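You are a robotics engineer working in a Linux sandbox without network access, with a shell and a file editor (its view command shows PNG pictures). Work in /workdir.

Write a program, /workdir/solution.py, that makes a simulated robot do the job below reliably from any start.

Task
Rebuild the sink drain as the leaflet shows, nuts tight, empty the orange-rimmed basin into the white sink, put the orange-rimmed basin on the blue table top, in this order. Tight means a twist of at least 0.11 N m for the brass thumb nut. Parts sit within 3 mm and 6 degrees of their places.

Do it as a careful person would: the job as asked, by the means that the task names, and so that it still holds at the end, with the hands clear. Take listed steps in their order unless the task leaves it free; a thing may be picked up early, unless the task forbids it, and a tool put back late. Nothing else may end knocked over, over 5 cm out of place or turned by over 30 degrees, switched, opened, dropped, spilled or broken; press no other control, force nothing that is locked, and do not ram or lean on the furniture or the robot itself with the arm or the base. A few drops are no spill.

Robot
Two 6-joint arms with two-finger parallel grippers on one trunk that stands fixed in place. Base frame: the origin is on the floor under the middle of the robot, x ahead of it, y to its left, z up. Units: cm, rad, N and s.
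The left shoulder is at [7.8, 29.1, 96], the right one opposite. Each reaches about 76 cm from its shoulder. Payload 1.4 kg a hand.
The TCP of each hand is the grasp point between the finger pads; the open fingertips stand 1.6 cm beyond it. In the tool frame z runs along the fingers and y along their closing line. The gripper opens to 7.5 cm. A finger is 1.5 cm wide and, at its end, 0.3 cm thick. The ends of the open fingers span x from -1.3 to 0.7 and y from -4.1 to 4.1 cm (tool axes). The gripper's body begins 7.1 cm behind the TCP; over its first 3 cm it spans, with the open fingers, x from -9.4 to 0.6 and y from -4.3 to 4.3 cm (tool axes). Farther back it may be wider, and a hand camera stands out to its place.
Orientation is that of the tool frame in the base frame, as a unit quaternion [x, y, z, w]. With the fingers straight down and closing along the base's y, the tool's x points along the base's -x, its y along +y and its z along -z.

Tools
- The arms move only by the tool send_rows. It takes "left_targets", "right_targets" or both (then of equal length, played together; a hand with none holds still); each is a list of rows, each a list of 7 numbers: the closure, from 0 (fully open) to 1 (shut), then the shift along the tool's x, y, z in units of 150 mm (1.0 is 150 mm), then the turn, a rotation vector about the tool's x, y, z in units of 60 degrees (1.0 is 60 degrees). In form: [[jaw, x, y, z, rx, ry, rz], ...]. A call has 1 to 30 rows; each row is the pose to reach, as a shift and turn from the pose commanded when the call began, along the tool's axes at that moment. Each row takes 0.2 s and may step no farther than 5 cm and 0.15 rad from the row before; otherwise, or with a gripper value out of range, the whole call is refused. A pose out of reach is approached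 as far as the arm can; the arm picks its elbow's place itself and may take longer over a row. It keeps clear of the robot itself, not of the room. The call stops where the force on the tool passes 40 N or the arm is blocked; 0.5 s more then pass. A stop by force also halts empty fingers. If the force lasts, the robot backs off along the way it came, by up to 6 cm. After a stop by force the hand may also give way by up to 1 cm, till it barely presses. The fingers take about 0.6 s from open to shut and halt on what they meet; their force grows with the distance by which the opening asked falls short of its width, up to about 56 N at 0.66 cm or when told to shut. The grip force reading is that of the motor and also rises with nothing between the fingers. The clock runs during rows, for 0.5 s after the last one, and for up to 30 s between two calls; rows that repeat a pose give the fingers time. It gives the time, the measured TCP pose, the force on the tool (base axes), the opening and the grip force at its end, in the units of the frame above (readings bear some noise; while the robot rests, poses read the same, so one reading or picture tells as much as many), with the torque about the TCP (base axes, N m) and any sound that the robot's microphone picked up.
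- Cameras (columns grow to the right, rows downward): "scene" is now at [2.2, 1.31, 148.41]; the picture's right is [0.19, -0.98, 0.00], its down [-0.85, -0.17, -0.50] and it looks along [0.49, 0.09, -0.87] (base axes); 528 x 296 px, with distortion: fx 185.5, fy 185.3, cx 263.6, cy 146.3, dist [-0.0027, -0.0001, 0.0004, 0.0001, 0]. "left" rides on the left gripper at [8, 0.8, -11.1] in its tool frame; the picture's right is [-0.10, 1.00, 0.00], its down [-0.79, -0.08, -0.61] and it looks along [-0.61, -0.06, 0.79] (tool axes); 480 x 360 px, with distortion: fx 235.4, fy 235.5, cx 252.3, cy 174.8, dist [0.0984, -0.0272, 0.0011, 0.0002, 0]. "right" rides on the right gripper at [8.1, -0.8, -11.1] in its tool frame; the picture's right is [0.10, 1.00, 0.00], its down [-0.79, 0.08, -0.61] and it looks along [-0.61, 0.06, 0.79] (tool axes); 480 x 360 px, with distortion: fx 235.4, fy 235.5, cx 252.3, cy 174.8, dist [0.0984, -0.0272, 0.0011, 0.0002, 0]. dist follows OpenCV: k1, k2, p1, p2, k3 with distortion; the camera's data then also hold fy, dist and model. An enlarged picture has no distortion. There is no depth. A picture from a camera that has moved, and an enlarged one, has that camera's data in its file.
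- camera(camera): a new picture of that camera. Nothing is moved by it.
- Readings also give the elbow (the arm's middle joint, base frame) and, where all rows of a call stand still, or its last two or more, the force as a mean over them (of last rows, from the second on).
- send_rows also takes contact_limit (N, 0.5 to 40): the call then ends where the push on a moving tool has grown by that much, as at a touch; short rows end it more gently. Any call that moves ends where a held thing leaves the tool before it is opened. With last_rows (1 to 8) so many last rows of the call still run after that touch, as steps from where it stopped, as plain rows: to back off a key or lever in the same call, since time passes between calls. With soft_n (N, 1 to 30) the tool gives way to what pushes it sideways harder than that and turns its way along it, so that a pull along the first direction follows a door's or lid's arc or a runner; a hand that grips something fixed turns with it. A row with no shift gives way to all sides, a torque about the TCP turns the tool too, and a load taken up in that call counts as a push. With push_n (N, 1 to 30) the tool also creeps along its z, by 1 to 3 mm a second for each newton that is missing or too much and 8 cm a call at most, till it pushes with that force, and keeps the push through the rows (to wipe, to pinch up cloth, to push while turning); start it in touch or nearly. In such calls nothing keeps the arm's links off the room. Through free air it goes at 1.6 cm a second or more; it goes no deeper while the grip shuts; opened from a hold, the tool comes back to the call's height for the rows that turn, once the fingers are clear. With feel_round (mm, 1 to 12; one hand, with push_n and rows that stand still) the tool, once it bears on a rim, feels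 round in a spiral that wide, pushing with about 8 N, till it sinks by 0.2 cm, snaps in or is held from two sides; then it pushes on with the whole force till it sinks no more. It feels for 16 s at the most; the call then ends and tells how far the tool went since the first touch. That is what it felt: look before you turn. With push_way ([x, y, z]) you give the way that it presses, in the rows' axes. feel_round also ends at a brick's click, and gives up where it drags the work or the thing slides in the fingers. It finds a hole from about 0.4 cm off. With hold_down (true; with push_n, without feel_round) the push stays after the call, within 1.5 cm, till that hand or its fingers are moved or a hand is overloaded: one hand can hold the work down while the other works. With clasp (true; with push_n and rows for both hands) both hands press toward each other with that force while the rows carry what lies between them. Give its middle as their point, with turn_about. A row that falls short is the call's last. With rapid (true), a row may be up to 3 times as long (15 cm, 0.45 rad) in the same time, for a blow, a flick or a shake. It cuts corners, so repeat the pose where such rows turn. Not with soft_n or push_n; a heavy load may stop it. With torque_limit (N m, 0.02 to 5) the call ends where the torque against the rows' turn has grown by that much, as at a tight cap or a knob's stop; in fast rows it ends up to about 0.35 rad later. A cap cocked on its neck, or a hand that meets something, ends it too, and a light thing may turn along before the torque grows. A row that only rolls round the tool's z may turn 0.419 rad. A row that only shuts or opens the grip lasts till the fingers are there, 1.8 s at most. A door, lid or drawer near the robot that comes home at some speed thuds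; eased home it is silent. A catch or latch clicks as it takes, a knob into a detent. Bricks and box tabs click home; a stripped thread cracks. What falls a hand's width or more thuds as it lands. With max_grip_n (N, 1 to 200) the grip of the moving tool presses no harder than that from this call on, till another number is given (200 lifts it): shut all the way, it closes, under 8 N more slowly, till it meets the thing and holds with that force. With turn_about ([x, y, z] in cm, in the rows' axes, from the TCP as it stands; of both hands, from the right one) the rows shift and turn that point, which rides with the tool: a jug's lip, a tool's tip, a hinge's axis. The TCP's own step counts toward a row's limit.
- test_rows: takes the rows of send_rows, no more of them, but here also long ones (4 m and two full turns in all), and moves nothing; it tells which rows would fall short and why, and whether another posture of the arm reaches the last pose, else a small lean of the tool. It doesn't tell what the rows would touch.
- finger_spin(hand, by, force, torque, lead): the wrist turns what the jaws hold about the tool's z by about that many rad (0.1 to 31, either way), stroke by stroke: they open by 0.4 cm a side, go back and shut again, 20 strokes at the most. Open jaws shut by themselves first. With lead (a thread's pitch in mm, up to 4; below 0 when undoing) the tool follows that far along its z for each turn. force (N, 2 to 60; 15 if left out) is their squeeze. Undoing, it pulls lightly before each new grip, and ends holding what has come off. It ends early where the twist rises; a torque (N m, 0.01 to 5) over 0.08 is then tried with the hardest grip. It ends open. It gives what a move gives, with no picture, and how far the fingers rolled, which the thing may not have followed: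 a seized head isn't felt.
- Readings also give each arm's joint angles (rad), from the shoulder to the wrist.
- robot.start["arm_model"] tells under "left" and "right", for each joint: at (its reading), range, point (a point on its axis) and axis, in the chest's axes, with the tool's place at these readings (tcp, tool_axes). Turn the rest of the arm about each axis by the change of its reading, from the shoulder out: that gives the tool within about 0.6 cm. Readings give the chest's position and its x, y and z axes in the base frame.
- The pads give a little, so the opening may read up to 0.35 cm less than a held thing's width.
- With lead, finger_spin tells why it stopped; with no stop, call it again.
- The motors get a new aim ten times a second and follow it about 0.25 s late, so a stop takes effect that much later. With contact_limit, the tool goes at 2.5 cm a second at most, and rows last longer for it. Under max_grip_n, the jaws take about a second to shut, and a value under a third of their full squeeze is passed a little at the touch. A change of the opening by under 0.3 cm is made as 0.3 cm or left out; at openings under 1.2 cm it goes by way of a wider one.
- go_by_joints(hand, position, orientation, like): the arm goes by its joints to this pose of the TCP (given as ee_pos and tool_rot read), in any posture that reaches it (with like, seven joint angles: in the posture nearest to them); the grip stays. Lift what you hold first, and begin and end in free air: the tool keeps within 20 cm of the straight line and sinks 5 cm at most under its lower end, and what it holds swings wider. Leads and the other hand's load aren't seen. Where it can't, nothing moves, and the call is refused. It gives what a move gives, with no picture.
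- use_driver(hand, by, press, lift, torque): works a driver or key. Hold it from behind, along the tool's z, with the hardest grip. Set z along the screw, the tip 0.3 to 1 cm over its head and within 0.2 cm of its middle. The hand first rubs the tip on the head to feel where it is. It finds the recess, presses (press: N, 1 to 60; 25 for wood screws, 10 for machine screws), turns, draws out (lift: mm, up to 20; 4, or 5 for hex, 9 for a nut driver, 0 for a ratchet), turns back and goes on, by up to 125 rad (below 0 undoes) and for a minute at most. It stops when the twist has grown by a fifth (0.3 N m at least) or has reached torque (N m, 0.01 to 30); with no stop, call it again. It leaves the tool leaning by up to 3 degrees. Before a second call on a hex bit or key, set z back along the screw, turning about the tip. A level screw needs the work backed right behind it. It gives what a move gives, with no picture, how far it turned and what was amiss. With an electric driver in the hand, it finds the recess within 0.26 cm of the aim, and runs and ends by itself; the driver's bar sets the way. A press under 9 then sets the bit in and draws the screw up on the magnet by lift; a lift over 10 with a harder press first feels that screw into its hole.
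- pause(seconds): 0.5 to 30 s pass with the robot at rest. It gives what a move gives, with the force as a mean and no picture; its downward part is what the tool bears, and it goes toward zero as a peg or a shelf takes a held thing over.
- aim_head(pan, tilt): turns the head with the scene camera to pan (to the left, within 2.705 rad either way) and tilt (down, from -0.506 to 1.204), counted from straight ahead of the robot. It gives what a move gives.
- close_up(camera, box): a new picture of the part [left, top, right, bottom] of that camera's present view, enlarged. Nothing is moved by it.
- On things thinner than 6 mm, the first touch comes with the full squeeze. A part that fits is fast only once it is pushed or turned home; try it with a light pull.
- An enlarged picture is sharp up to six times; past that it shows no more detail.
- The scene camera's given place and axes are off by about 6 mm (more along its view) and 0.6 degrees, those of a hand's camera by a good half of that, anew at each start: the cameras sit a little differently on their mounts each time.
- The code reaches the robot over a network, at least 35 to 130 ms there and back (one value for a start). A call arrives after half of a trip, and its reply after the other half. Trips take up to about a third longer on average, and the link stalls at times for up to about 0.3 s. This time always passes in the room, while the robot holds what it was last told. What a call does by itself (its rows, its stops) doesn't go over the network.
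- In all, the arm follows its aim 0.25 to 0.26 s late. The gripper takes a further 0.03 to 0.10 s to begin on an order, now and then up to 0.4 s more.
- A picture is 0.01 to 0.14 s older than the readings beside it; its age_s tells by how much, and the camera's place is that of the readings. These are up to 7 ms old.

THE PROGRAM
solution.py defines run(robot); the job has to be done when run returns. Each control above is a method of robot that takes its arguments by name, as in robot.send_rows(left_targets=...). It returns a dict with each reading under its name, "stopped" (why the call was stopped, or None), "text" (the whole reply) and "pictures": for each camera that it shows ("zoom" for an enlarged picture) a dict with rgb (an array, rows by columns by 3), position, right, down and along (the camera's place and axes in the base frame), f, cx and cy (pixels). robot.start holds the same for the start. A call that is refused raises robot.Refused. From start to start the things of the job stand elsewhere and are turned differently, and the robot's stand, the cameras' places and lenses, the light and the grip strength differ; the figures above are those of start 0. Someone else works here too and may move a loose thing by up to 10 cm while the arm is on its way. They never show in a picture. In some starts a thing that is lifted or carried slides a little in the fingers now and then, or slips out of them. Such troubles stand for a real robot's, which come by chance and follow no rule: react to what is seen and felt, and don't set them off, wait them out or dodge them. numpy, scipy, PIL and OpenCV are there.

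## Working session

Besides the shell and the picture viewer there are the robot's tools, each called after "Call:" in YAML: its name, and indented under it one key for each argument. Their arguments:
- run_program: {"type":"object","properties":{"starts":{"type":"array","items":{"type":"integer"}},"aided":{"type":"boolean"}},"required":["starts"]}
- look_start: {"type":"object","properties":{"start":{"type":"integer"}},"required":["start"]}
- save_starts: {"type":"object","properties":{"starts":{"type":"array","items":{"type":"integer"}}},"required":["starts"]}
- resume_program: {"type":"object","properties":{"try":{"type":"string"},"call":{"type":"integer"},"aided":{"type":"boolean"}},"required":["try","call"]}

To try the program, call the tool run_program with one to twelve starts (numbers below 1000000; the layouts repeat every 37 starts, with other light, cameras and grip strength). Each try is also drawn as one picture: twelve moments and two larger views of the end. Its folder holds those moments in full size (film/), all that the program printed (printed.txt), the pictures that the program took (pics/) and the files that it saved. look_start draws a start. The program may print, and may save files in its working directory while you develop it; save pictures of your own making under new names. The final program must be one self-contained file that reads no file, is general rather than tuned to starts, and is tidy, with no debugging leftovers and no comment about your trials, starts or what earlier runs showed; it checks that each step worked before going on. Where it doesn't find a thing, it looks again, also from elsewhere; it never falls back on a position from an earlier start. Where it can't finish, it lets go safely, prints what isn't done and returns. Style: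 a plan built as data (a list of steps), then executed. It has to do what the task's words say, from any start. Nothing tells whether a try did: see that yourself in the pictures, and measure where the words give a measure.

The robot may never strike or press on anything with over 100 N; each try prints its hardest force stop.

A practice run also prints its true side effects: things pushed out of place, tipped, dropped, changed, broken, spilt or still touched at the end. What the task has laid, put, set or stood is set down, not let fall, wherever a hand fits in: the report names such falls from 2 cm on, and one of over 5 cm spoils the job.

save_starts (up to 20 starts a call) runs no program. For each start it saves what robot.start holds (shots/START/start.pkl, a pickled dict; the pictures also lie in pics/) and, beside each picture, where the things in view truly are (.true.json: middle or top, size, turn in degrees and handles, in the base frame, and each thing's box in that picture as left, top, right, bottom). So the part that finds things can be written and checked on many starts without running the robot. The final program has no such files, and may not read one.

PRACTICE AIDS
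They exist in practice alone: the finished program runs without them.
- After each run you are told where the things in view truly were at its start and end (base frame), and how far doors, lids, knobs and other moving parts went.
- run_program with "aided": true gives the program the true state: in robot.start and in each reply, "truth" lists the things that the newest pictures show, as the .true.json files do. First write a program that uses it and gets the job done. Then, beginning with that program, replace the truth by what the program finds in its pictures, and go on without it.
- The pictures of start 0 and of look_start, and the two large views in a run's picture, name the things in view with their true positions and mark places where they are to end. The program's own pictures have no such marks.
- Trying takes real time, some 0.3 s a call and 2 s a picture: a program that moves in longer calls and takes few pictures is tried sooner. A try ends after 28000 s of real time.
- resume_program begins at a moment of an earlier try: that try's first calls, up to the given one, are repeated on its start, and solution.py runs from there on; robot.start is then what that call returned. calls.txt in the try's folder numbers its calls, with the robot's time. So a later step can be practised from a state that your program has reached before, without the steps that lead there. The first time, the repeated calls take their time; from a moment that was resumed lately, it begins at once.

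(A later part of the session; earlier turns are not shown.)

```bash
cd /workdir/dev; cat src/a_base.py
```

```text
"""Rebuild a sink drain from its loose parts, then empty a basin into the sink.

Lengths are in cm and angles in rad, in the robot's base frame.  The arms do not stand where they
are read to, so each is first calibrated on the drain with its own camera, and every grip and fit
is aimed by matching the known circles of the parts to the edges in that camera's pictures.
"""
from dataclasses import dataclass

import cv2
import numpy as np
from scipy.optimize import least_squares
from scipy.spatial import ConvexHull
from scipy.spatial.transform import Rotation

# ------------------------------------------------------------------ the workplace

TABLE_Z = 74.0
RIM_Z = 74.4
FLOOR_Z = 67.0                          # of the sink, level with the drain's flange
SINK_INNER = np.array([19.3, 15.2])     # half sizes about the drain
SINK_OUTER = np.array([21.3, 17.2])
TABLE_FROM = np.array([-24.0, -64.0])   # the top's corners, from the drain
TABLE_TO = np.array([46.0, 64.0])
LEAFLET_X = 22.5                        # its foot, from the drain
FLANGE_RADIUS = 5.6
STUD_RADIUS = 3.9                       # of the circle on which the two studs stand
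STUD_TOP = 1.05
BASIN_TOP = 85.6
UP = np.array([0.0, 0.0, 1.0])


class Trouble(Exception):
    """A step did not work out."""


# ------------------------------------------------------------------ geometry

def rot_x(a):
    c, s = np.cos(a), np.sin(a)
    return np.array([[1, 0, 0], [0, c, -s], [0, s, c]])


def rot_y(a):
    c, s = np.cos(a), np.sin(a)
    return np.array([[c, 0, s], [0, 1, 0], [-s, 0, c]])


def rot_z(a):
    c, s = np.cos(a), np.sin(a)
    return np.array([[c, -s, 0], [s, c, 0], [0, 0, 1]])


def turn(vector):
    return cv2.Rodrigues(np.asarray(vector, float))[0]


def turn_of(matrix):
    return Rotation.from_matrix(matrix).as_rotvec()


def norm(v):
    return float(np.linalg.norm(v))


def unit(v):
    return np.asarray(v, float) / np.linalg.norm(v, axis=-1, keepdims=True)


def wrap(angle, period=2 * np.pi):
    return (angle + period / 2) % period - period / 2


def ramp(x, zero, one):
    return np.clip((x - zero) / (one - zero), 0, 1)


def swing(a, b):
    """The smallest rotation that takes direction a to direction b."""
    axis = np.cross(a, b)
    return turn(axis / max(norm(axis), 1e-12) * np.arctan2(norm(axis), a @ b))


def circle(radius, z=0.0, n=48):
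    a = np.arange(n) * 2 * np.pi / n
    return np.c_[radius * np.cos(a), radius * np.sin(a), np.full(n, z)]


class Pose:
    """A place p and axes R."""

    def __init__(self, p=(0, 0, 0), R=None):
        self.p = np.array(p, float)
        self.R = np.eye(3) if R is None else np.array(R, float)

    def __matmul__(self, other):
        return Pose(self.p + self.R @ other.p, self.R @ other.R)

    def __call__(self, points):
        return np.asarray(points, float) @ self.R.T + self.p

    def inverse(self):
        return Pose(-self.R.T @ self.p, self.R.T)

    def shifted(self, by):
        return Pose(self.p + by, self.R)

    def turned(self, R, about):
        return Pose(about + R @ (self.p - about), R @ self.R)

    def towards(self, other, share):
        return Pose(self.p + share * (other.p - self.p), turn(share * turn_of(other.R @ self.R.T)) @ self.R)

    @property
    def axis(self):
        return self.R[:, 2]

    @property
    def tilt(self):
        return float(np.arccos(np.clip(self.R[2, 2], -1, 1)))


# ------------------------------------------------------------------ kinematics

SIDE = {"left": 1, "right": -1}
JOINT_LOW = np.array([-2.583, -1.536, 0.035, -1.536, 0.035, -2.059])
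JOINT_HIGH = np.array([3.019, 2.059, 3.054, 1.536, 3.107, 2.059])
SHOULDER_OUT = 2.0
UPPER_ARM = 26.4
FOREARM = np.array([24.5, 0.0, 6.0])
WRIST_LINK = 7.4
WRIST_TO_TCP = np.array([-4.4, 0.0, -16.63])
FINGERS_DOWN = np.diag([-1.0, 1.0, -1.0])
STRAIGHT_ELBOW = np.arctan2(FOREARM[2], FOREARM[0])


def arm_root(side):
    return np.array([6.0, 30.0 * side, 96.0])


def chain(side, q):
    """The joints' places and axes, and the tool's pose, at joint angles q."""
    R = rot_z(-side * q[0])
    points = [arm_root(side)]
    points.append(points[-1] + SHOULDER_OUT * R[:, 0])
    points.append(points[-1] + R @ rot_y(q[1]) @ (UPPER_ARM * UP))
    points.append(points[-1] + R @ rot_y(q[1] + q[2] - np.pi / 2) @ FOREARM)
    axes = [-side * UP, R[:, 1], R[:, 1], R[:, 1]]
    R = R @ rot_y(q[1] + q[2] + q[3] - np.pi)
    points += [points[-1] - WRIST_LINK * R[:, 2]] * 2
    axes.append(side * R[:, 0])
    R = R @ rot_x(side * (q[4] - np.pi / 2))
    axes.append(side * R[:, 2])
    R = R @ rot_z(side * q[5])
    return np.array(points), np.array(axes), Pose(points[-1] + R @ WRIST_TO_TCP, R @ FINGERS_DOWN)


def forward(side, q):
    return chain(side, q)[2]


def inverse(side, pose):
    """The joint angles that give the tool this pose, or None."""
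    R = pose.R @ FINGERS_DOWN
    wrist = pose.p - R @ WRIST_TO_TCP - arm_root(side)
    heading = np.arctan2(wrist[1], wrist[0])
    R = rot_z(-heading) @ R
    pitch, roll, spin = np.arctan2(R[0, 2], R[2, 2]), np.arcsin(np.clip(-R[1, 2], -1, 1)), np.arctan2(R[1, 0], R[1, 1])
    out = np.hypot(wrist[0], wrist[1]) - SHOULDER_OUT + WRIST_LINK * np.sin(pitch)
    up = wrist[2] + WRIST_LINK * np.cos(pitch)
    fore = norm(FOREARM)
    cosine = (out ** 2 + up ** 2 - UPPER_ARM ** 2 - fore ** 2) / (2 * UPPER_ARM * fore)
    if abs(cosine) > 1:
        return None
    bend = np.arccos(cosine)
    shoulder = np.arctan2(out, up) - np.arctan2(fore * np.sin(bend), UPPER_ARM + fore * cosine)
    elbow = bend + STRAIGHT_ELBOW
    return np.array([-side * heading, shoulder, elbow, pitch + np.pi - shoulder - elbow,
                     side * roll + np.pi / 2, side * spin])


def joint_room(q):
    """How far the joints are from their ends and the elbow from being straight."""
    if q is None:
        return -1.0
    return float(min((q - JOINT_LOW).min(), (JOINT_HIGH - q).min(), 0.5 * (q[2] - STRAIGHT_ELBOW - 0.15)))


def weight_moments(side, q):
    """Roughly what the arm's own weight loads each joint with, in N m."""
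    points, axes, tool = chain(side, q)
    places = np.array([points[1], (points[1] + points[2]) / 2, (points[2] + points[3]) / 2, points[3], points[4],
                       (2 * points[4] + tool.p) / 3])
    masses = np.array([0.0, 1.4, 1.0, 0.45, 0.4, 0.8])
    beyond = np.cumsum(masses[::-1])[::-1]
    lever = np.cumsum((masses[:, None] * places)[::-1], 0)[::-1] - beyond[:, None] * points
    return 0.098 * (lever[:, 0] * axes[:, 1] - lever[:, 1] * axes[:, 0])


def hand_axes(heading, lean):
    """Fingers down, closing across the heading, their tips leaning along it."""
    return rot_z(heading) @ rot_y(-lean) @ FINGERS_DOWN


def heading_of(pose):
    return float(np.arctan2(-pose.R[0, 1], pose.R[1, 1]))


# ------------------------------------------------------------------ the gripper's shape

FULL_GAP = 7.5
TIP = np.array([0.0, 0.0, 1.6])         # middle of the fingers' ends, in the tool frame
FINGER_SECTIONS = [(1.6, -0.65, 0.7, 0.3), (0.1, -2.05, 0.71, 0.5), (-0.9, -2.95, 0.72, 0.72),
                   (-3.4, -5.3, 0.78, 1.6), (-6.7, -9.5, 0.85, 2.4)]        # z, x from, x to, thickness


def finger_corners(gap, which):
    return np.array([[x, which * (gap / 2 + t), z] for z, x0, x1, thick in FINGER_SECTIONS
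                     for x in (x0, x1) for t in (0, thick)])


def hand_solids(gap):
    """The fingers and the gripper's body as convex solids: rows of planes, in the tool frame."""
    body = [[x, y, z] for x in (-9.6, 0.9) for y in (-6.5, 6.5) for z in (-6.7, -16.0)]
    solids = [np.array(body)]
    for which in (-1, 1):
        corners = finger_corners(gap, which)
        solids += [corners[:12], corners[8:]]
    return [ConvexHull(s).equations for s in solids]


def hidden_by(solids, eye, points):
    """Which points are hidden from the eye by one of the convex solids."""
    hidden = np.zeros(len(points), bool)
    for planes in solids:
        start = planes[:, :3] @ eye + planes[:, 3] - 0.04
        slope = (points - eye) @ planes[:, :3].T
        reach = -start / np.where(np.abs(slope) < 1e-9, 1e-9, slope)
        enter = np.where(slope < 0, reach, -np.inf).max(1)
        leave = np.where(slope >= 0, reach, np.inf).min(1)
        hidden |= (enter < leave) & (enter < 1) & (leave > 0)
    return hidden


def hand_points(gap):
    """Points on the outside of the fingers, the gripper's body and the camera, in the tool frame."""
    points = []
    for which in (-1, 1):
        corners = finger_corners(gap, which).reshape(-1, 4, 3)
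        points += [a + share * (b - a) for a, b in zip(corners, corners[1:]) for share in (0, 0.33, 0.67)]
    points.append([[x, y, z] for x in (-9.6, -4.4, 0.9) for y in (-6.5, -3, 0, 3, 6.5) for z in (-6.7, -9.5)])
    points.append([[8 + x, y, -11.1 + z] for x, z in ((1.9, 0), (-1.9, 0), (0, 1.9)) for y in (-2.1, 0, 2.1)])
    return np.vstack(points)
```

```bash
cd /workdir/dev; cat src/b_vision.py
```

```text
# ------------------------------------------------------------------ pictures

class View:
    """A picture with its camera's pose and lens."""

    def __init__(self, picture, white=None):
        self.raw = cv2.GaussianBlur(picture["rgb"].astype(np.float32), (0, 0), 0.9)
        self.height, self.width = self.raw.shape[:2]
        axes = np.array([picture["right"], picture["down"], picture["along"]], float).T
        self.read = Pose(picture["position"], Rotation.from_matrix(axes).as_matrix())
        self.camera = self.read
        self.focal = np.array([picture["f"], picture.get("fy", picture["f"])], float)
        self.middle = np.array([picture["cx"], picture["cy"]], float)
        self.distortion = np.array(picture.get("dist", np.zeros(5)), float)
        self.joints = self.tool = self.solids = None
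        self.balance(np.full(3, 170.0) if white is None else white)

    def balance(self, white):
        self.image = ((self.raw + 3) / white).astype(np.float32)

    def pixels(self, points):
        inside = (np.asarray(points, float) - self.camera.p) @ self.camera.R
        depth = np.maximum(inside[..., 2], 1e-3)
        x, y = inside[..., 0] / depth, inside[..., 1] / depth
        r = np.minimum(x * x + y * y, 2.5)
        k1, k2, p1, p2, k3 = self.distortion
        grow = 1 + r * (k1 + r * (k2 + r * k3))
        return np.stack([x * grow + 2 * p1 * x * y + p2 * (r + 2 * x * x),
                         y * grow + 2 * p2 * x * y + p1 * (r + 2 * y * y)], -1) * self.focal + self.middle

    def rays(self, pixels):
        pixels = np.asarray(pixels, float)
        plain = ((pixels - self.middle) / self.focal).reshape(-1, 1, 2)
        if self.distortion.any():
            plain = cv2.undistortPoints(plain, np.eye(3), self.distortion)
        rays = np.c_[plain.reshape(-1, 2), np.ones(len(plain))] @ self.camera.R.T
        return rays.reshape(pixels.shape[:-1] + (3,))

    def on_level(self, pixels, z):
        rays = self.rays(pixels)
        return self.camera.p + rays * ((z - self.camera.p[2]) / np.minimum(rays[..., 2:], -1e-3))

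    def colours(self, pixels):
        grid = np.asarray(pixels, np.float32)
        flat = grid if grid.ndim == 3 else grid.reshape(1, -1, 2)
        found = cv2.remap(self.image, flat[..., 0], flat[..., 1], cv2.INTER_LINEAR, borderMode=cv2.BORDER_REPLICATE)
        return found.reshape(grid.shape[:-1] + (3,))

    def within(self, pixels, border=2):
        u, v = pixels[..., 0], pixels[..., 1]
        return (u >= border) & (v >= border) & (u < self.width - 1 - border) & (v < self.height - 1 - border)

    def sees(self, points):
        """Which points lie in the picture, and not behind the camera's own hand."""
        seen = self.within(self.pixels(points))
        if self.solids is not None:
            to_tool = self.tool.inverse()
            seen &= ~hidden_by(self.solids, to_tool(self.camera.p), to_tool(points))
        return seen

    def scale(self, point):
        """Pixels for each cm at that point."""
        return self.focal[0] / max(1.0, (point - self.camera.p) @ self.camera.axis)

    def box_round(self, points, zoom=6.0):
        """The box to enlarge to have these points in it."""
        pixels = self.pixels(points)
        size = np.array([self.width, self.height], float)
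        low, high = np.clip(pixels.min(0), 0, size), np.clip(pixels.max(0), 0, size)
        half = size / 2 * np.clip(((high - low) / size).max(), 1 / zoom, 1)
        middle = np.clip((low + high) / 2, half, size - half)
        return [float(x) for x in np.r_[middle - half, middle + half]]


def hue(colours):
    """Redness and blueness against green, and brightness, of white-balanced colours."""
    red, green, blue = colours[..., 0], colours[..., 1], colours[..., 2]
    return np.log(red / green), np.log(blue / green), (red + green + blue) / 3


def looks_like(kind, colours):
    """From 0 to 1, how well the colours suit that kind of thing."""
    red, blue, bright = hue(colours)
    if kind == "cup":
        return ramp(red, -0.33, -0.55) * ramp(blue, 0.25, 0.1)
    if kind == "funnel":
        return ramp(blue, 0.3, 0.45)
    if kind == "sieve":
        return ramp(blue, -0.35, -0.6) * ramp(red, 0.6, 0.45)
    if kind == "nut":
        return ramp(blue, -0.12, -0.3) * ramp(red, 0.6, 0.45)
    if kind in ("ball", "basin"):
        return ramp(red, 0.3, 0.55)
    if kind == "grate":
        return ramp(blue, -0.02, -0.07) * ramp(blue, -0.45, -0.3) * ramp(bright, 0.25, 0.4) * ramp(np.abs(red), 0.2, 0.12)
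    if kind == "ring":
        return ramp(bright, 0.34, 0.22) * ramp(np.abs(red), 0.35, 0.22) * ramp(np.abs(blue), 0.35, 0.22)
    return ramp(np.abs(red), 0.22, 0.14) * ramp(np.abs(blue), 0.22, 0.14)


# ------------------------------------------------------------------ fitting round things to a picture

@dataclass(frozen=True)
class Rim:
    """A circle of a thing; its own surface lies inside (1) or outside (-1) of it."""
    radius: float
    z: float
    solid: int = 1
    arc: str = "all"        # or the half "near" to or "far" from the camera, or where it is the "outline"


RIMS = {
    "cup": [Rim(2.01, 4.0), Rim(1.755, 4.0, -1)],
    "ball": [],
    "ring": [Rim(2.9, 0.13, 1, "near"), Rim(2.89, 0.67, 1, "far"), Rim(2.44, 0.77, -1, "near"),
             Rim(2.4, 0.03, -1, "far")],
    "funnel": [Rim(2.89, 3.4), Rim(2.2, 3.4, -1), Rim(2.89, 2.7, 1, "near")],
    "sieve": [Rim(2.9, 1.5), Rim(1.78, 1.5, -1), Rim(2.89, 0.98, 1, "near")],
    "grate": [Rim(4.7, 0.3), Rim(4.7, 0.02, 1, "near")],
    "nut": [Rim(0.88, 1.4), Rim(0.26, 1.4, -1), Rim(0.885, 0.0, 1, "near")],
    "basin": [Rim(14.25, 11.5), Rim(12.85, 10.15, -1, "far")],
    "drain": [Rim(FLANGE_RADIUS, 0.0), Rim(4.82, -0.08), Rim(3.03, -0.62)],
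}
BALL_RADIUS = 1.08


@dataclass
class Fit:
    pose: Pose
    support: float          # the share of the visible outline at which an edge was found
    seen: float             # the share of the outline that is visible
    weight: np.ndarray      # what the edges tell of place and tilt, as an information matrix
    error: float

    def good(self, support=0.6, seen=0.3):
        return self.support >= support and self.seen >= seen


def outline(kind, pose, eye, rims=None):
    """Points of the thing's edges, tangents and directions into its surface, in its own frame."""
    eye = pose.inverse()(eye)
    if kind == "ball":
        sight = eye - BALL_RADIUS * UP
        ring = circle(1.0) @ swing(UP, unit(sight)).T
        sine = BALL_RADIUS / norm(sight)
        points = BALL_RADIUS * (UP + ring * np.sqrt(1 - sine ** 2) + unit(sight) * sine)
        return points, np.cross(unit(sight), ring), -ring
    points, tangents, inward = [], [], []
    for rim in rims or RIMS[kind]:
        out = circle(1.0, n=int(np.clip(24 + 16 * rim.radius, 24, 120)))
        facing = out @ eye - rim.radius
        out = out[{"all": np.ones(len(out), bool), "near": facing > 0.5, "far": facing < -0.5}[rim.arc]]
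        points.append(out * rim.radius + rim.z * UP)
        tangents.append(np.cross(UP, out))
        inward.append(-rim.solid * out)
    return np.vstack(points), np.vstack(tangents), np.vstack(inward)


def edge_strengths(view, kind, pixels, normals, reach):
    """Along each outward normal: how much each place looks like the thing's edge, and the gradient."""
    steps = np.arange(-reach - 2.5, reach + 2.6, 0.5)
    places = pixels[:, None] + normals[:, None] * steps[None, :, None]
    colours = view.colours(places)
    inner, outer = colours[:, :-10], colours[:, 10:]
    gradient = np.linalg.norm(colours[:, 6:-4] - colours[:, 4:-6], axis=-1)
    contrast = gradient / (np.linalg.norm(inner + outer, axis=-1) / 2 + 0.15)
    strength = np.tanh(contrast / 0.04) * looks_like(kind, inner) * view.within(places[:, 5:-5])
    ratio = outer.sum(-1) / inner.sum(-1)
    if kind == "drain":
        strength *= ramp(ratio, 1.0, 1.06) * looks_like(kind, outer)
    elif kind == "ring":
        strength *= ramp(ratio, 1.15, 1.5)
    elif kind == "ball":
        strength *= 1 - 0.9 * looks_like(kind, outer)
    peak = np.zeros(gradient.shape, bool)
    peak[:, 1:-1] = (gradient[:, 1:-1] >= gradient[:, :-2]) & (gradient[:, 1:-1] > gradient[:, 2:])
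    before, after = np.roll(gradient, 1, 1), np.roll(gradient, -1, 1)
    fine = 0.25 * np.clip((before - after) / np.minimum(before - 2 * gradient + after, -1e-9), -1, 1)
    return strength * peak, steps[5:-5] + fine


def fit(view, kind, guess, spread, tilt=0.02, rims=None, mask=None):
    """Find the pose of a round thing near a guess; spread and tilt say how far off that may be."""
    sigma = np.r_[np.broadcast_to(spread, 3), tilt, tilt]
    dice = np.random.default_rng(0)
    state = np.zeros(5)

    def posed(x):
        return Pose(guess.p + x[:3], turn(guess.R @ [x[3], x[4], 0]) @ guess.R)

    first = float(np.clip(2.5 * sigma[:3].max() * view.scale(guess.p), 4, 40))
    result = Fit(guess, 0.0, 0.0, np.zeros((5, 5)), np.inf)
    for stage, reach in enumerate((first, max(4.0, first / 3), 3.0, 2.0)):
        pose = posed(state)
        points, tangents, inward = outline(kind, pose, view.camera.p, rims)
        seen = view.sees(pose(points))
        if mask is not None:
            seen &= mask(pose(points))
        if seen.sum() < 8:
            return result
        points, tangents, inward = points[seen], tangents[seen], inward[seen]
        pixels = view.pixels(pose(points))
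        normals = unit(view.pixels(pose(points + 0.01 * tangents)) - pixels)[:, ::-1] * [1, -1]
        normals *= -np.sign(((view.pixels(pose(points + 0.01 * inward)) - pixels) * normals).sum(1))[:, None]
        slope = np.stack([((view.pixels(posed(state + 1e-3 * e)(points)) - pixels) * normals).sum(1)
                          for e in np.eye(5)], 1) * 1e3 * sigma
        strength, offset = edge_strengths(view, kind, pixels, normals, np.ceil(reach))
        rows, columns = np.nonzero(strength > 0.15)
        if len(rows) < 6:
            return result
        prior, step = state / sigma, np.zeros(5)
        if stage < 2:
            odds = strength[rows, columns] ** 2
            picks = dice.choice(len(rows), (600, 4), p=odds / odds.sum())
            a, b = slope[rows[picks]], offset[rows[picks], columns[picks]]
            steps = np.linalg.solve(a.transpose(0, 2, 1) @ a + 0.3 * np.eye(5),
                                    a.transpose(0, 2, 1) @ b[..., None] - 0.3 * prior[:, None])[..., 0]
            steps[0] = 0
            near = np.max([np.roll(strength, k, 1) * np.exp(-(k / 4.0) ** 2) for k in range(-6, 7)], 0)
            index = np.round(2 * (steps @ slope.T + np.ceil(reach))).astype(int)
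            inside = (index >= 0) & (index < near.shape[1])
            score = (near[np.arange(len(near)), np.clip(index, 0, near.shape[1] - 1)] * inside).sum(1)
            step = steps[np.argmax(score - 0.7 * ((steps + prior) ** 2).sum(1))]
        for width in (2.0, 1.5, 1.0, 1.0, 0.8):
            pull = strength * np.exp(-0.5 * ((offset - (slope @ step)[:, None]) / width) ** 2)
            best = pull.argmax(1)
            weight, wanted = pull[np.arange(len(pull)), best], offset[np.arange(len(pull)), best]
            information = slope.T @ (slope * weight[:, None])
            step = np.linalg.solve(information + np.eye(5), slope.T @ (weight * wanted) - prior)
        state = state + step * sigma
    miss = np.abs(wanted - slope @ step)
    found = (weight > 0.15) & (miss < 1.2)
    return Fit(posed(state), float(found.mean()), float(seen.mean()), information / np.outer(sigma, sigma),
               float(np.median(miss[found])) if found.any() else np.inf)


def blobs(view, mask, z):
    """For each patch of a mask: its middle on the level z, its area and its hull's area in cm^2."""
    count, labels, stats, _ = cv2.connectedComponentsWithStats(mask.astype(np.uint8))
    found = []
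    for k in range(1, count):
        if stats[k, cv2.CC_STAT_AREA] < 6:
            continue
        left, top, width, height = stats[k, :4]
        patch = np.argwhere(labels[top:top + height, left:left + width] == k)[:, ::-1] + [left, top]
        moments = cv2.moments(cv2.convexHull(patch.astype(np.int32)))
        if moments["m00"] < 2:
            continue
        middle = np.array([moments["m10"], moments["m01"]]) / moments["m00"]
        if view.rays(middle)[2] > -0.05:
            continue
        place = view.on_level(middle, z)
        squares = view.scale(place) ** 2 / (unit(place - view.camera.p) @ view.camera.axis)
        found.append((place, len(patch) / squares, max(moments["m00"], len(patch)) / squares))
    return found


def finger_corner(view, which, gap):
    """The pixel of the outer corner of a dark finger's end against a brighter ground, or None."""
    ends = view.tool([[0.7, which * (gap / 2 + y), z] for y, z in ((0.3, 1.6), (0.5, 0.1), (0.0, 1.6))])
    corner, back, inner = view.pixels(ends)
    steps = np.arange(-1.2, 1.2, 0.008) * view.scale(ends[0])
    places = corner + np.stack(np.meshgrid(steps, steps), -1)
    score = 1.0
    for along, other, shares in ((back - corner, inner - corner, np.linspace(0.1, 0.8, 8)),
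                                 (inner - corner, back - corner, np.linspace(0.3, 0.7, 3))):
        out = unit(along)[::-1] * [1.2, -1.2]
        out *= -np.sign(out @ other)
        sides = [[hue(view.colours(places + share * along + way * out))[2] for share in shares] for way in (1, -1)]
        score = score * np.clip(np.log(np.divide(*sides)), 0, None).mean(0) * ramp(np.mean(sides[1], 0), 0.9, 0.7)
    if score.max() < 0.02:
        return None
    best = places[np.unravel_index(score.argmax(), score.shape)]
    weights = np.clip(score - 0.8 * score.max(), 0, None) * (np.linalg.norm(places - best, axis=-1) < 4)
    return np.tensordot(weights, places, 2) / weights.sum()


def find_flange(view, around, reach):
    """The middle of a dark disc on the sink's white floor, and that white; None if there is none."""
    step = 0.4
    x, y = np.meshgrid(*[np.arange(-reach - 9, reach + 9, step)] * 2, indexing="ij")
    places = np.stack([x + around[0], y + around[1], np.full(x.shape, FLOOR_Z)], -1)
    seen = view.sees(places.reshape(-1, 3)).reshape(x.shape).astype(np.float32)
    colours = view.colours(view.pixels(places))
    red, blue, bright = hue(colours)
    level = (np.log(bright) - 2 * np.maximum(0, blue - red - 0.25)).astype(np.float32)
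    u, v = np.meshgrid(*[np.arange(-21, 22) * step] * 2, indexing="ij")
    radius, angle = np.hypot(u, v), np.arctan2(v, u)

    def mean(where):
        kernel = (where / where.sum()).astype(np.float32)
        share = cv2.filter2D(seen, -1, kernel, borderType=cv2.BORDER_CONSTANT)
        return cv2.filter2D(level * seen, -1, kernel, borderType=cv2.BORDER_CONSTANT) / (share + 1e-6), share

    contrasts = []
    for k in range(8):
        sector = np.abs(wrap(angle - k * np.pi / 4)) < np.pi / 8
        (inner, inner_seen), (outer, outer_seen) = (mean(sector & (radius > low) & (radius < high))
                                                    for low, high in ((3.8, 5.4), (6.0, 7.6)))
        contrasts.append(np.where(np.minimum(inner_seen, outer_seen) > 0.4, np.minimum(outer - inner, 0.5), 0))
    score = np.sort(contrasts, 0)[1:].mean(0) * (np.maximum(np.abs(x), np.abs(y)) <= reach)
    best = np.unravel_index(score.argmax(), score.shape)
    if score[best] < 0.2:
        return None
    distance = np.linalg.norm(places - places[best], axis=-1)
    floor = view.pixels(places[(distance > 6.5) & (distance < 9) & (seen > 0)]).round().astype(int)
    whites = view.raw[floor[:, 1], floor[:, 0]] + 3
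    return places[best], whites[whites.sum(1) >= np.median(whites.sum(1))].mean(0)



def stud_scores(view, drain, angles, radius=STUD_RADIUS):
    """For each direction, how well the sides of two studs that stand along it show."""
    scores = np.zeros(len(angles))
    for way in (0, np.pi):
        feet = drain(radius * np.c_[np.cos(angles + way), np.sin(angles + way), 0 * angles])
        across = unit(np.cross(UP, feet - view.camera.p))[:, None]
        middles = feet[:, None] + np.linspace(0.0, 0.8, 9)[:, None] * UP
        seen = view.sees(middles.reshape(-1, 3)).reshape(middles.shape[:2])
        for side in (-1, 1):
            inner, outer = (np.log(hue(view.colours(view.pixels(middles + side * r * across)))[2]) for r in (0.21, 0.29))
            scores += (np.tanh(np.abs(inner - outer) / 0.15) * seen).mean(1)
    return scores


def peak(places, scores):
    """Where the scores are highest, finer than their steps."""
    best = scores.argmax()
    weights = np.clip(scores - (0.8 * scores[best] + 0.2 * np.median(scores)), 0, None)
    weights[np.abs(np.arange(len(scores)) - best) > 12] = 0
    return float(weights @ places / max(weights.sum(), 1e-9))


def find_holes(view, grate, near=None):
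    """The direction in which the grate's two holes lie, or None."""
    angles = np.arange(-1.7, 1.7, 0.01) if near is None else near + np.arange(-0.3, 0.3, 0.005)
    scores, count = np.zeros(len(angles)), np.zeros(len(angles))
    for way in (0, np.pi):
        middles = np.c_[STUD_RADIUS * np.cos(angles + way), STUD_RADIUS * np.sin(angles + way), 0.16 + 0 * angles]
        inner, outer = (Pose(grate.p, swing(UP, grate.axis))(middles[:, None] + shape)
                        for shape in (np.vstack([circle(0.1, n=4), circle(0.22, n=10)]), circle(0.56, 0.14, 14)))
        seen = view.sees(outer.reshape(-1, 3)).reshape(outer.shape[:2]).mean(1) > 0.7
        plate = np.median(view.colours(view.pixels(outer)), 1)
        scores += seen * np.linalg.norm(np.log(view.colours(view.pixels(inner)) / plate[:, None]), axis=-1).mean(1)
        count += seen
    scores /= np.maximum(count, 1) ** 0.5
    return peak(angles, scores) if scores.max() > max(0.2, 2.5 * np.median(scores)) else None
```

```bash
cd /workdir/dev; cat src/c_hand.py
```

```text
# ------------------------------------------------------------------ an arm with its hand and camera

class Hand:
    """Moves one arm in true coordinates, and learns how these differ from its readings."""

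    # joint zeros, shift of the whole arm, give under weight, camera's shift and turn
    SPREAD = np.r_[0.03, 0.03, 0.03, 0.06, 0.06, 0.08, [2.0] * 3, 0.002, 0.003, 0.01, 0.01, [0.4] * 3, [0.006] * 3]

    def __init__(self, link, name):
        self.link, self.name, self.side = link, name, SIDE[name]
        self.errors = np.zeros(len(self.SPREAD))
        self.mount = self.reading().inverse() @ View(link.first["pictures"][name]).read
        self.white = None
        self.sightings = []
        self.tip_in_camera = None
        self.command = self.reading()
        self.lag = np.zeros(6)
        self.closure = float(np.clip(1 - self.gap / FULL_GAP, 0, 1))
        self.goal = self.pose()

    # ---- readings and the model

    def reading(self):
        last = self.link.last
        return Pose(last[self.name + "_ee_pos"], Rotation.from_quat(last[self.name + "_tool_rot"]).as_matrix())

    @property
    def gap(self):
        return float(self.link.last[self.name + "_finger_gap"])

    @property
    def grip_force(self):
        return float(self.link.last[self.name + "_grasp_force"])

    @property
    def force(self):
        return np.array(self.link.last[self.name + "_force"], float)

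    def joints(self):
        return np.delete(np.array(self.link.last[self.name + "_joint angles"], float), 2)

    def joints_at(self, reading):
        """Joint angles for a pose near the present one, also where the elbow is nearly straight."""
        q = self.joints()
        for _ in range(4):
            points, axes, pose = chain(self.side, q)
            jacobian = np.vstack([np.cross(axes, pose.p - points).T, 20 * axes.T])
            miss = np.r_[reading.p - pose.p, 20 * turn_of(reading.R @ pose.R.T)]
            q = q + np.linalg.solve(jacobian.T @ jacobian + 0.01 * np.eye(6), jacobian.T @ miss)
        return q

    def joint_errors(self, moments, errors):
        return errors[:6] + np.r_[0, errors[9:13] * moments[1:5], 0]

    def true_pose(self, q, errors=None, moments=None):
        errors = self.errors if errors is None else errors
        moments = weight_moments(self.side, q) if moments is None else moments
        return forward(self.side, q + self.joint_errors(moments, errors)).shifted(errors[6:9])

    def true_mount(self, errors=None):
        errors = self.errors if errors is None else errors
        return Pose(self.mount.p + errors[13:16], turn(errors[16:19]) @ self.mount.R)

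    def pose(self):
        return self.true_pose(self.joints_at(self.reading()))

    def joints_for(self, pose):
        q = inverse(self.side, pose.shifted(-self.errors[6:9]))
        return None if q is None else q - self.joint_errors(weight_moments(self.side, q), self.errors)

    def room(self, pose):
        return joint_room(self.joints_for(pose))

    def bearing(self, point):
        """The heading from the arm's root to a point."""
        return float(np.arctan2(point[1] - 30.0 * self.side, point[0] - 6.0))

    # ---- pictures and calibration

    def look(self, around=None, zoom=4.0):
        """A picture of the hand's camera; enlarged round some points, if given."""
        if around is None:
            view = View(self.link.picture(self.name), self.white)
        else:
            whole = View(self.link.first["pictures"][self.name])
            whole.camera = self.pose() @ self.true_mount()
            view = View(self.link.picture(self.name, whole.box_round(around, zoom)), self.white)
        view.joints = self.joints_at(view.read @ self.mount.inverse())
        view.solids = hand_solids(self.gap)
        self.place(view)
        return view

    def place(self, view):
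        view.tool = self.true_pose(view.joints)
        view.camera = view.tool @ self.true_mount()

    def find_tips(self):
        """Measure where the fingers' ends are for the camera, from two openings.  True if these agree."""
        seen = []
        for gap in (2.0, FULL_GAP):
            self.set_gap(gap, rows=3)
            view = self.look(self.pose()([[0.7, y, z] for y in (-4.8, 4.8) for z in (3.5, -1.0)]))
            for which in (-1, 1):
                end = finger_corner(view, which, self.gap)
                if end is None:
                    return False
                seen.append((which, self.gap, (end - view.middle) / view.focal))

        def misses(x):
            ends = np.array([x[:3] + self.mount.R.T @ [0.7, which * (gap / 2 + x[3]), 0.0]
                             for which, gap, _ in seen])
            slant = np.array([[0, which * gap / 2 * x[4]] for which, gap, _ in seen])
            return np.r_[(ends[:, :2] + slant - ends[:, 2:] * [ray for *_, ray in seen]).ravel(), (x[3] - 0.3) * 0.1]

        found = least_squares(misses, np.r_[self.mount.inverse()(TIP), 0.3, 0.0])
        if np.abs(found.fun).max() > 0.04 or norm(self.mount(found.x[:3]) - TIP) > 1.6:
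            return False
        self.tip_in_camera = found.x[:3]
        return True

    def note(self, view, found, z, is_drain):
        """Keep a sighting of an upright thing that stands on the level z."""
        unmodelled = np.diag([0.12, 0.12, 0.12, 0.006, 0.006]) ** 2
        covariance = np.linalg.inv(found.weight / 4 + np.diag([1e-3, 1e-3, 1e-3, 1.0, 1.0])) + unmodelled
        used = [0, 1, 2, 3, 4] if is_drain else [2, 3, 4]
        whiten = np.linalg.inv(np.linalg.cholesky(covariance[np.ix_(used, used)]))
        self.sightings.append((view.joints, weight_moments(self.side, view.joints),
                               view.camera.inverse() @ found.pose, z, used, whiten))

    def calibrate(self, drain):
        """Fit the arm's errors to all sightings so far."""
        home = inverse(self.side, Pose([35.0, 15.0 * self.side, 85.0], FINGERS_DOWN))
        home_moments, home_place = weight_moments(self.side, home), forward(self.side, home).p

        def misses(x):
            errors = x * self.SPREAD
            mount = self.true_mount(errors)
            out = [x, (self.true_pose(home, errors, home_moments).p - home_place) / [1.6, 1.6, 0.6]]
            if self.tip_in_camera is not None:
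                out.append((mount(self.tip_in_camera) - TIP) / 0.01)
            for q, moments, seen, z, used, whiten in self.sightings:
                thing = self.true_pose(q, errors, moments) @ mount @ seen
                miss = np.r_[thing.p - [drain[0], drain[1], z], -thing.axis[1], thing.axis[0]]
                out.append(whiten @ miss[used])
            return np.concatenate(out)

        self.errors = least_squares(misses, self.errors / self.SPREAD, loss="soft_l1", f_scale=2.0,
                                    max_nfev=15).x * self.SPREAD
        self.goal = self.pose()

    # ---- moving

    def send(self, readings, **options):
        """Send poses, given as they should read, to the arm.  True if none was cut short."""
        for first in range(0, len(readings), 30):
            start, rows = self.command, []
            for wanted in readings[first:first + 30]:
                self.command = Pose(wanted.p + self.lag[:3], turn(self.lag[3:]) @ wanted.R)
                step = start.inverse() @ self.command
                rows.append([self.closure] + [float(x) for x in np.r_[step.p / 15, turn_of(step.R) * 3 / np.pi]])
            reply = self.link.call("send_rows", **{self.name + "_targets": rows}, **options)
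            if "lies on the row's line" in reply["text"]:
                way = self.command.p - start.p
                share = (self.reading().p - start.p) @ way / max(way @ way, 1e-6)
                self.command, self.goal = start.towards(self.command, np.clip(share, 0, 1)), self.pose()
                return False
            if reply["stopped"] or "out of reach" in reply["text"]:
                self.resume()
                return False
        return True

    def resume(self):
        """After the robot has moved the arm by itself, count from where it is."""
        self.command, self.lag, self.goal = self.reading(), np.zeros(6), self.pose()

    def aimed_at(self):
        return Pose(self.command.p - self.lag[:3], turn(-self.lag[3:]) @ self.command.R)

    def reading_for(self, pose):
        q = self.joints_for(pose)
        if q is None:
            raise Trouble("a pose is out of the %s arm's reach" % self.name)
        return forward(self.side, q)

    def follow(self, poses, speed=12.0, rest=0, **options):
        """Go through true poses on straight lines, at speed cm/s."""
        readings, last = [], self.aimed_at()
        for pose in poses:
            wanted = self.reading_for(pose)
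            count = int(max(norm(wanted.p - last.p) / (0.2 * speed),
                            norm(turn_of(wanted.R @ last.R.T)) / min(0.12, 0.015 * speed))) + 1
            readings += [last.towards(wanted, (k + 1) / count) for k in range(count)]
            last = wanted
        self.goal = poses[-1]
        return self.send(readings + [last] * rest, **options)

    def move(self, pose, speed=12.0, rest=0, **options):
        return self.follow([pose], speed, rest, **options)

    def way_to(self, pose):
        """The poses that the hand passes when all joints turn evenly to a pose."""
        start, end = self.joints_at(self.aimed_at()), self.joints_for(pose)
        if joint_room(end) < -0.05:
            raise Trouble("a pose is out of the %s arm's reach" % self.name)
        count = int(max(np.abs(end - start).max() / 0.08, norm(pose.p - self.goal.p) / 2.5)) + 1
        return [self.true_pose(start + (end - start) * k / count) for k in range(1, count)] + [pose]

    def sweep(self, pose, lowest, speed=16.0):
        """Go to a pose by the joints, the fingers' ends staying above a height on the way."""
        for _ in range(3):
            poses = self.way_to(pose)
            for k, on_way in enumerate(poses[:-1]):
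                raised = on_way.shifted(UP * max(0.0, lowest - on_way(TIP)[2]))
                if self.room(raised) > -0.05:
                    poses[k] = raised
            if self.follow(poses, speed):
                return True
        return False

    def settle(self, pose=None, within=0.06, tries=4, sideways=False):
        """Nudge the command until the readings say that the hand is at the pose."""
        if pose is not None:
            self.move(pose, 6.0, rest=1)
        wanted = self.reading_for(self.goal)
        for attempt in range(tries + 1):
            now = self.reading()
            miss = np.r_[wanted.p - now.p, turn_of(wanted.R @ now.R.T)]
            if sideways:
                miss[2] = 0.0
            if attempt == tries or (norm(miss[:3]) < within and norm(miss[3:]) < 0.008 + 0.05 * within):
                return norm(miss[:3])
            self.lag += np.clip(0.8 * miss, [-1.5] * 3 + [-0.05] * 3, [1.5] * 3 + [0.05] * 3)
            if not self.send([wanted] * 2):
                return norm(miss[:3])

    def creep(self, pose, point=TIP, gain=(0.6, 0.6, 0.6)):
        """A short step to a pose; what a point of the hand then falls short goes into the next command."""
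        self.move(pose, 2.5)
        miss = pose(point) - self.pose()(point)
        self.lag[:3] += np.clip(miss, -0.6, 0.6) * gain
        return miss

    def press(self, pose, limit=12.0, speed=2.5):
        """Go straight to a pose till something is in the way.  Gives how much of the way is left."""
        for _ in range(4):
            if self.move(pose, speed, rest=1, contact_limit=limit) or norm(self.force) > 0.3 * limit:
                break
        return float(self.pose()(TIP)[2] - pose(TIP)[2])

    def set_gap(self, gap, rows=2, **options):
        self.closure = float(np.clip(1 - gap / FULL_GAP, 0, 1))
        return self.send([self.aimed_at()] * rows, **options)


class Link:
    """The robot, with its latest readings."""

    def __init__(self, robot):
        self.robot, self.first, self.last = robot, robot.start, robot.start

    def call(self, control, **arguments):
        try:
            reply = getattr(self.robot, control)(**arguments)
        except self.robot.Refused as refusal:
            raise Trouble("%s was refused: %s" % (control, refusal)) from None
        if "left_ee_pos" in reply:
            self.last = reply
        return reply

    def picture(self, camera, box=None):
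        if box is None:
            return self.call("camera", camera=camera)["pictures"][camera]
        return self.call("close_up", camera=camera, box=box)["pictures"]["zoom"]
```

```bash
cd /workdir/dev; cat src/d_site.py; cat dbg.py; cat build.sh res.py
```

```text
# ------------------------------------------------------------------ the robot at the sink

class Site:
    """The robot, and what it has learnt about where things are."""

    def __init__(self, robot):
        self.link = Link(robot)
        self.left, self.right = Hand(self.link, "left"), Hand(self.link, "right")
        self.drain = None
        self.white = None

    # ---- getting about

    def raised(self, hand, pose, height):
        """The pose with the fingers' ends at a height at least, drawn in if the arm is too short for that."""
        pose = pose.shifted(UP * max(0.0, height - pose(TIP)[2]))
        inward = -rot_z(hand.bearing(pose.p))[:, 0]
        choices = [pose.shifted(d * inward) for d in np.arange(0, 8, 0.25)]
        choices += [choices[k].turned(turn(np.cross(UP, inward) * lean), choices[k](TIP))
                    for lean in (0.1, 0.2, 0.3, 0.45) for k in (0, 12, 24)]
        return next((choice for choice in choices if hand.room(choice) > 0), pose)

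    def rise(self, hand, height):
        start = hand.goal
        if height > start(TIP)[2] + 0.05:
            heights = np.linspace(start(TIP)[2], height, int((height - start(TIP)[2]) / 2) + 2)[1:]
            hand.follow([self.raised(hand, start, z) for z in heights])

    def park(self, hand):
        """Swing an arm aside, out of the head's view and the other arm's way."""
        heading = 1.15 * hand.side
        pose = Pose(arm_root(hand.side) + 24 * rot_z(heading)[:, 0] + 2 * UP, hand_axes(heading, 0.0))
        if norm(hand.goal.p - pose.p) > 3:
            height = 83.0 if hand is self.left else 90.0
            self.rise(hand, height)
            hand.sweep(pose, height, speed=20.0)

    def travel(self, hand, pose, below=0.0):
        """Go to a pose over whatever may stand in between; a held thing reaches below the fingers."""
        if norm((pose.p - hand.goal.p)[:2]) < 3 and norm(turn_of(pose.R @ hand.goal.R.T)) < 0.3:
            return hand.move(pose)
        self.park(self.right if hand is self.left else self.left)
        shape = np.vstack([hand_points(FULL_GAP), TIP])
        height = 0.0
        for on_way in [hand.goal] + hand.way_to(pose):
            points = on_way(shape)
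            points[-1, 2] -= below
            height = max(height, on_way(TIP)[2] + (self.roof(points) + 2.0 - points[:, 2]).max())
        self.rise(hand, height)
        return hand.sweep(self.raised(hand, pose, height), height) and hand.move(pose)

    # ---- the head's camera

    def head_view(self, points=None):
        whole = View(self.link.picture("scene"), self.white)
        if points is None:
            return whole
        return View(self.link.picture("scene", whole.box_round(points)), self.white)

    def find_drain(self):
        """Find the drain with the head's camera, both arms being out of the way."""
        self.park(self.left)
        self.park(self.right)
        for pan, tilt in ((0.15, 1.0), (-0.2, 0.9), (0.5, 0.9)):
            self.link.call("aim_head", pan=pan, tilt=tilt)
            view = self.head_view([[x, y, FLOOR_Z] for x in (22, 68) for y in (-28, 24)])
            found = find_flange(view, (45.0, -2.0), 22.0)
            if found is not None:
                self.drain, self.white = found
                view.balance(self.white)
                flange = fit(view, "drain", Pose(self.drain), (0.6, 0.6, 0.02), 0.01)
                if flange.good():
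                    self.drain = np.r_[flange.pose.p[:2], FLOOR_Z]
                    return
        raise Trouble("the drain was not found")

    # ---- calibration

    def view_pose(self, hand, point, heading, elevation, distance, above=0.25):
        """The hand's pose from which its camera sees a point, an angle above the picture's middle."""
        sight = rot_z(heading) @ [np.cos(elevation), 0, -np.sin(elevation)]
        R = hand_axes(heading, np.pi / 2 - elevation + above - np.arccos(hand.mount.axis[2]))
        return Pose(point - distance * sight - R @ hand.mount.p, R)

    def calibrate(self, hand):
        """Look at the drain from several sides, and at the own fingers, to learn the arm's errors."""
        for turned, elevation, distance in ((0.0, 0.85, 28), (0.9, 0.95, 24), (-0.9, 0.95, 24), (0.0, 0.7, 19),
                                            (0.4, 0.7, 22), (-0.4, 0.8, 30)):
            choices = (self.view_pose(hand, self.drain, hand.bearing(self.drain) + turned * share,
                                      elevation - lower, distance + farther)
                       for share in (1, 0.75, 0.5, 0.25) for lower in (0, 0.1, 0.2) for farther in (0, 3, 6))
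            pose = next((p for p in choices if hand.room(p) > 0.1 and self.sink_clearance(p, FULL_GAP) > 2.0), None)
            if pose is None:
                continue
            self.travel(hand, pose)
            hand.move(pose, rest=2)
            rough = not hand.sightings
            view = hand.look(self.drain + circle(13.0 if rough else 7.5))
            spot = find_flange(view, self.drain, 7.0 if rough else 4.0)
            if spot is None:
                continue
            if hand.white is None:
                hand.white = spot[1]
                view.balance(hand.white)
            flange = fit(view, "drain", Pose(spot[0]), 0.9, 0.05)
            flange = fit(view, "drain", flange.pose, 0.9, 0.05)
            if not flange.good(0.7, 0.5):
                continue
            if hand.tip_in_camera is None:
                hand.find_tips()
            hand.note(view, flange, FLOOR_Z, True)
            hand.calibrate(self.drain)
            if len(hand.sightings) >= 4 and hand.tip_in_camera is not None:
                return
        if len(hand.sightings) < 2 or hand.tip_in_camera is None:
            raise Trouble("the %s arm could not be calibrated" % hand.name)

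    # ---- keeping clear

    def surface_z(self, points):
        """The height of the table, the sink's rim or its floor under points."""
        off = np.abs(np.asarray(points)[..., :2] - self.drain[:2])
        return np.where((off < SINK_INNER).all(-1), FLOOR_Z, np.where((off < SINK_OUTER).all(-1), RIM_Z, TABLE_Z))

    def roof(self, points):
        """How high things may reach near points: the parts in the sink or left of it, the basin to its right."""
        off = points[:, :2] - self.drain[:2]
        return np.where((np.abs(off) < SINK_INNER - 3).all(1), FLOOR_Z + 3.0,
                        np.where(off[:, 1] < -SINK_OUTER[1], BASIN_TOP + 1.0, TABLE_Z + 4.0))

    def sink_clearance(self, pose, gap):
        """How far the hand keeps from the table, the sink and the leaflet."""
        points = pose(hand_points(gap))
        inside = (SINK_INNER - np.abs(points[:, :2] - self.drain[:2])).min(1)
        over = points[:, 2] - np.where(inside > -2.5, RIM_Z, TABLE_Z)
        clear = np.minimum(np.maximum(inside, over), points[:, 2] - FLOOR_Z)
        behind = self.drain[0] + LEAFLET_X + 0.3 * (points[:, 2] - TABLE_Z) - points[:, 0]
        return float(np.minimum(clear, behind).min())


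# ================= development wrapper (not part of the final program)
import pickle, time, traceback, copy
np.set_printoptions(precision=2, suppress=True, linewidth=220)
CALLS, FITS, NPIC, CHECK = [], [], [3], {}
_call = Link.call
def call(self, control, **a):
    r = _call(self, control, **a)
    for p in r.get('pictures', {}).values():
        p['index'] = NPIC[0]; NPIC[0] += 1
    extra = [l for l in r['text'].split('\n') if not l.startswith(('left_', 'right_', 'chest', 'head', 'clock')) and 'joints allow' not in l and not (l.startswith('stops so far') and ';' not in l)] if 'left_ee_pos' in r else []
    CALLS.append((control, a, {k: v for k, v in r.items() if k not in ('pictures',)}))
    if extra: say('  >>', control, '; '.join(extra)[:260])
    return r
Link.call = call
def clock(): return next((c[2]['clock'] for c in CALLS[::-1] if 'clock' in c[2]), 0)
LINES = []
def say(*a, loud=False):
    line = '[%d %.0fs p%d] ' % (len(CALLS), clock(), NPIC[0] - 1) + ' '.join(str(x) if not isinstance(x, float) else '%.2f' % x for x in a)
    LINES.append(line)
    if loud or LOUD: print(line)
LOUD = False
_vinit = View.__init__
def vinit(self, picture, white=None):
    _vinit(self, picture, white); self.index = picture.get('index')
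View.__init__ = vinit
_bal = View.balance
def bal(self, white): _bal(self, white); self.white = white
View.balance = bal
def pack(x):
    if isinstance(x, Pose): return ('Pose', x.p, x.R)
    return x
def meta(view): return {k: pack(v) for k, v in view.__dict__.items() if k not in ('raw', 'image')}
_fit = fit
def fit(view, kind, guess, spread, tilt=0.02, rims=None, mask=None, **k):
    f = _fit(view, kind, guess, spread, tilt, rims, mask, **k)
    FITS.append(dict(view=meta(view), kind=kind, guess=pack(guess), spread=spread, tilt=tilt, rims=rims and [tuple(r.__dict__.values()) for r in rims], pose=pack(f.pose), support=f.support, seen=f.seen, error=f.error, call=len(CALLS)))
    LINES.append('      fit#%d p%s %s at %s d %s tilt %s sup %.2f seen %.2f err %.2f' % (len(FITS) - 1, view.index, kind, f.pose.p, f.pose.p - guess.p, np.degrees(f.pose.axis[:2]).round(1), f.support, f.seen, f.error))
    return f
def truth(link):
    T = {}
    for t in CALLS[-1][2].get('truth', []) if CALLS else link.first.get('truth', []):
        n = t['name'].split()[-1]
        T[n + '2' if n in T else n] = t
    return T
def tr(link, n):
    t = truth(link).get(n)
    return None if t is None else (t['centre'], t['yaw'], t['tilt'])
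def dump():
    pickle.dump(dict(calls=CALLS, fits=FITS, check=CHECK, npic=NPIC[0]), open('log.pkl', 'wb'))
    open('lines.txt', 'w').write('\n'.join(LINES) + '\n')
import base64, zlib
def freeze(x, memo):
    if isinstance(x, Link): return ('@link',)
    if type(x).__module__ == Pose.__module__ and not isinstance(x, type):
        if id(x) in memo: return ('@ref', id(x))
        memo[id(x)] = x
        return ('@obj', id(x), type(x).__name__, {k: freeze(v, memo) for k, v in x.__dict__.items()})
    if isinstance(x, dict): return {k: freeze(v, memo) for k, v in x.items()}
    if isinstance(x, list): return [freeze(v, memo) for v in x]
    if isinstance(x, tuple): return ('@tuple', [freeze(v, memo) for v in x])
    return x
def thaw(x, link, memo):
    if isinstance(x, tuple):
        if x[0] == '@link': return link
        if x[0] == '@ref': return memo[x[1]]
        if x[0] == '@tuple': return tuple(thaw(v, link, memo) for v in x[1])
        o = memo[x[1]] = object.__new__(globals()[x[2]]); o.__dict__.update({k: thaw(v, link, memo) for k, v in x[3].items()}); return o
    if isinstance(x, dict): return {k: thaw(v, link, memo) for k, v in x.items()}
    if isinstance(x, list): return [thaw(v, link, memo) for v in x]
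    return x
BASE = [0]
def checkpoint(name, site):
    CHECK[name] = dict(call=BASE[0] + len(CALLS), site=freeze(site, {}), last={k: v for k, v in site.link.last.items() if k not in ('pictures', 'text')},
                       first={'pictures': {c: dict(p, rgb=np.zeros(p['rgb'].shape, np.uint8)) for c, p in site.link.first['pictures'].items()}})
    say('CHECK', name, 'call', BASE[0] + len(CALLS))
STATE = None
def resumed(robot):
    c = pickle.loads(zlib.decompress(base64.b64decode(STATE))); link = Link(robot); link.first = dict(c['first'], truth=robot.start.get('truth', []))
    link.last = robot.start if 'left_ee_pos' in robot.start else c['last']; BASE[0] = c['call']
    return thaw(c['site'], link, {})
#!/bin/bash
# build.sh [extra files]: src/*.py + extras -> solution.py ; src only -> dev/prog.py (importable)
cd /workdir/dev; cat src/*.py > prog.py; cat prog.py "$@" > /workdir/solution.py; python3 -m py_compile /workdir/solution.py
# res.py RUN NAME : append the checkpoint to solution.py and print the resume call
import sys,pickle,glob,zlib,base64,os
a=sys.argv[1].split('.'); d=glob.glob('/workdir/runs/%03d_start%s'%(int(a[0]),a[1] if len(a)>1 else '*'))[0]; C=pickle.load(open(d+'/log.pkl','rb'))['check']
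if len(sys.argv)<3: print({k:c['call'] for k,c in C.items()}); sys.exit()
c=C[sys.argv[2]]
open('/workdir/solution.py','a').write('\nSTATE = %r\nSTATE_NAME = %r\n'%(base64.b64encode(zlib.compress(pickle.dumps(c))).decode(),sys.argv[2])); print('resume',os.path.basename(d),'call',c['call'])
```

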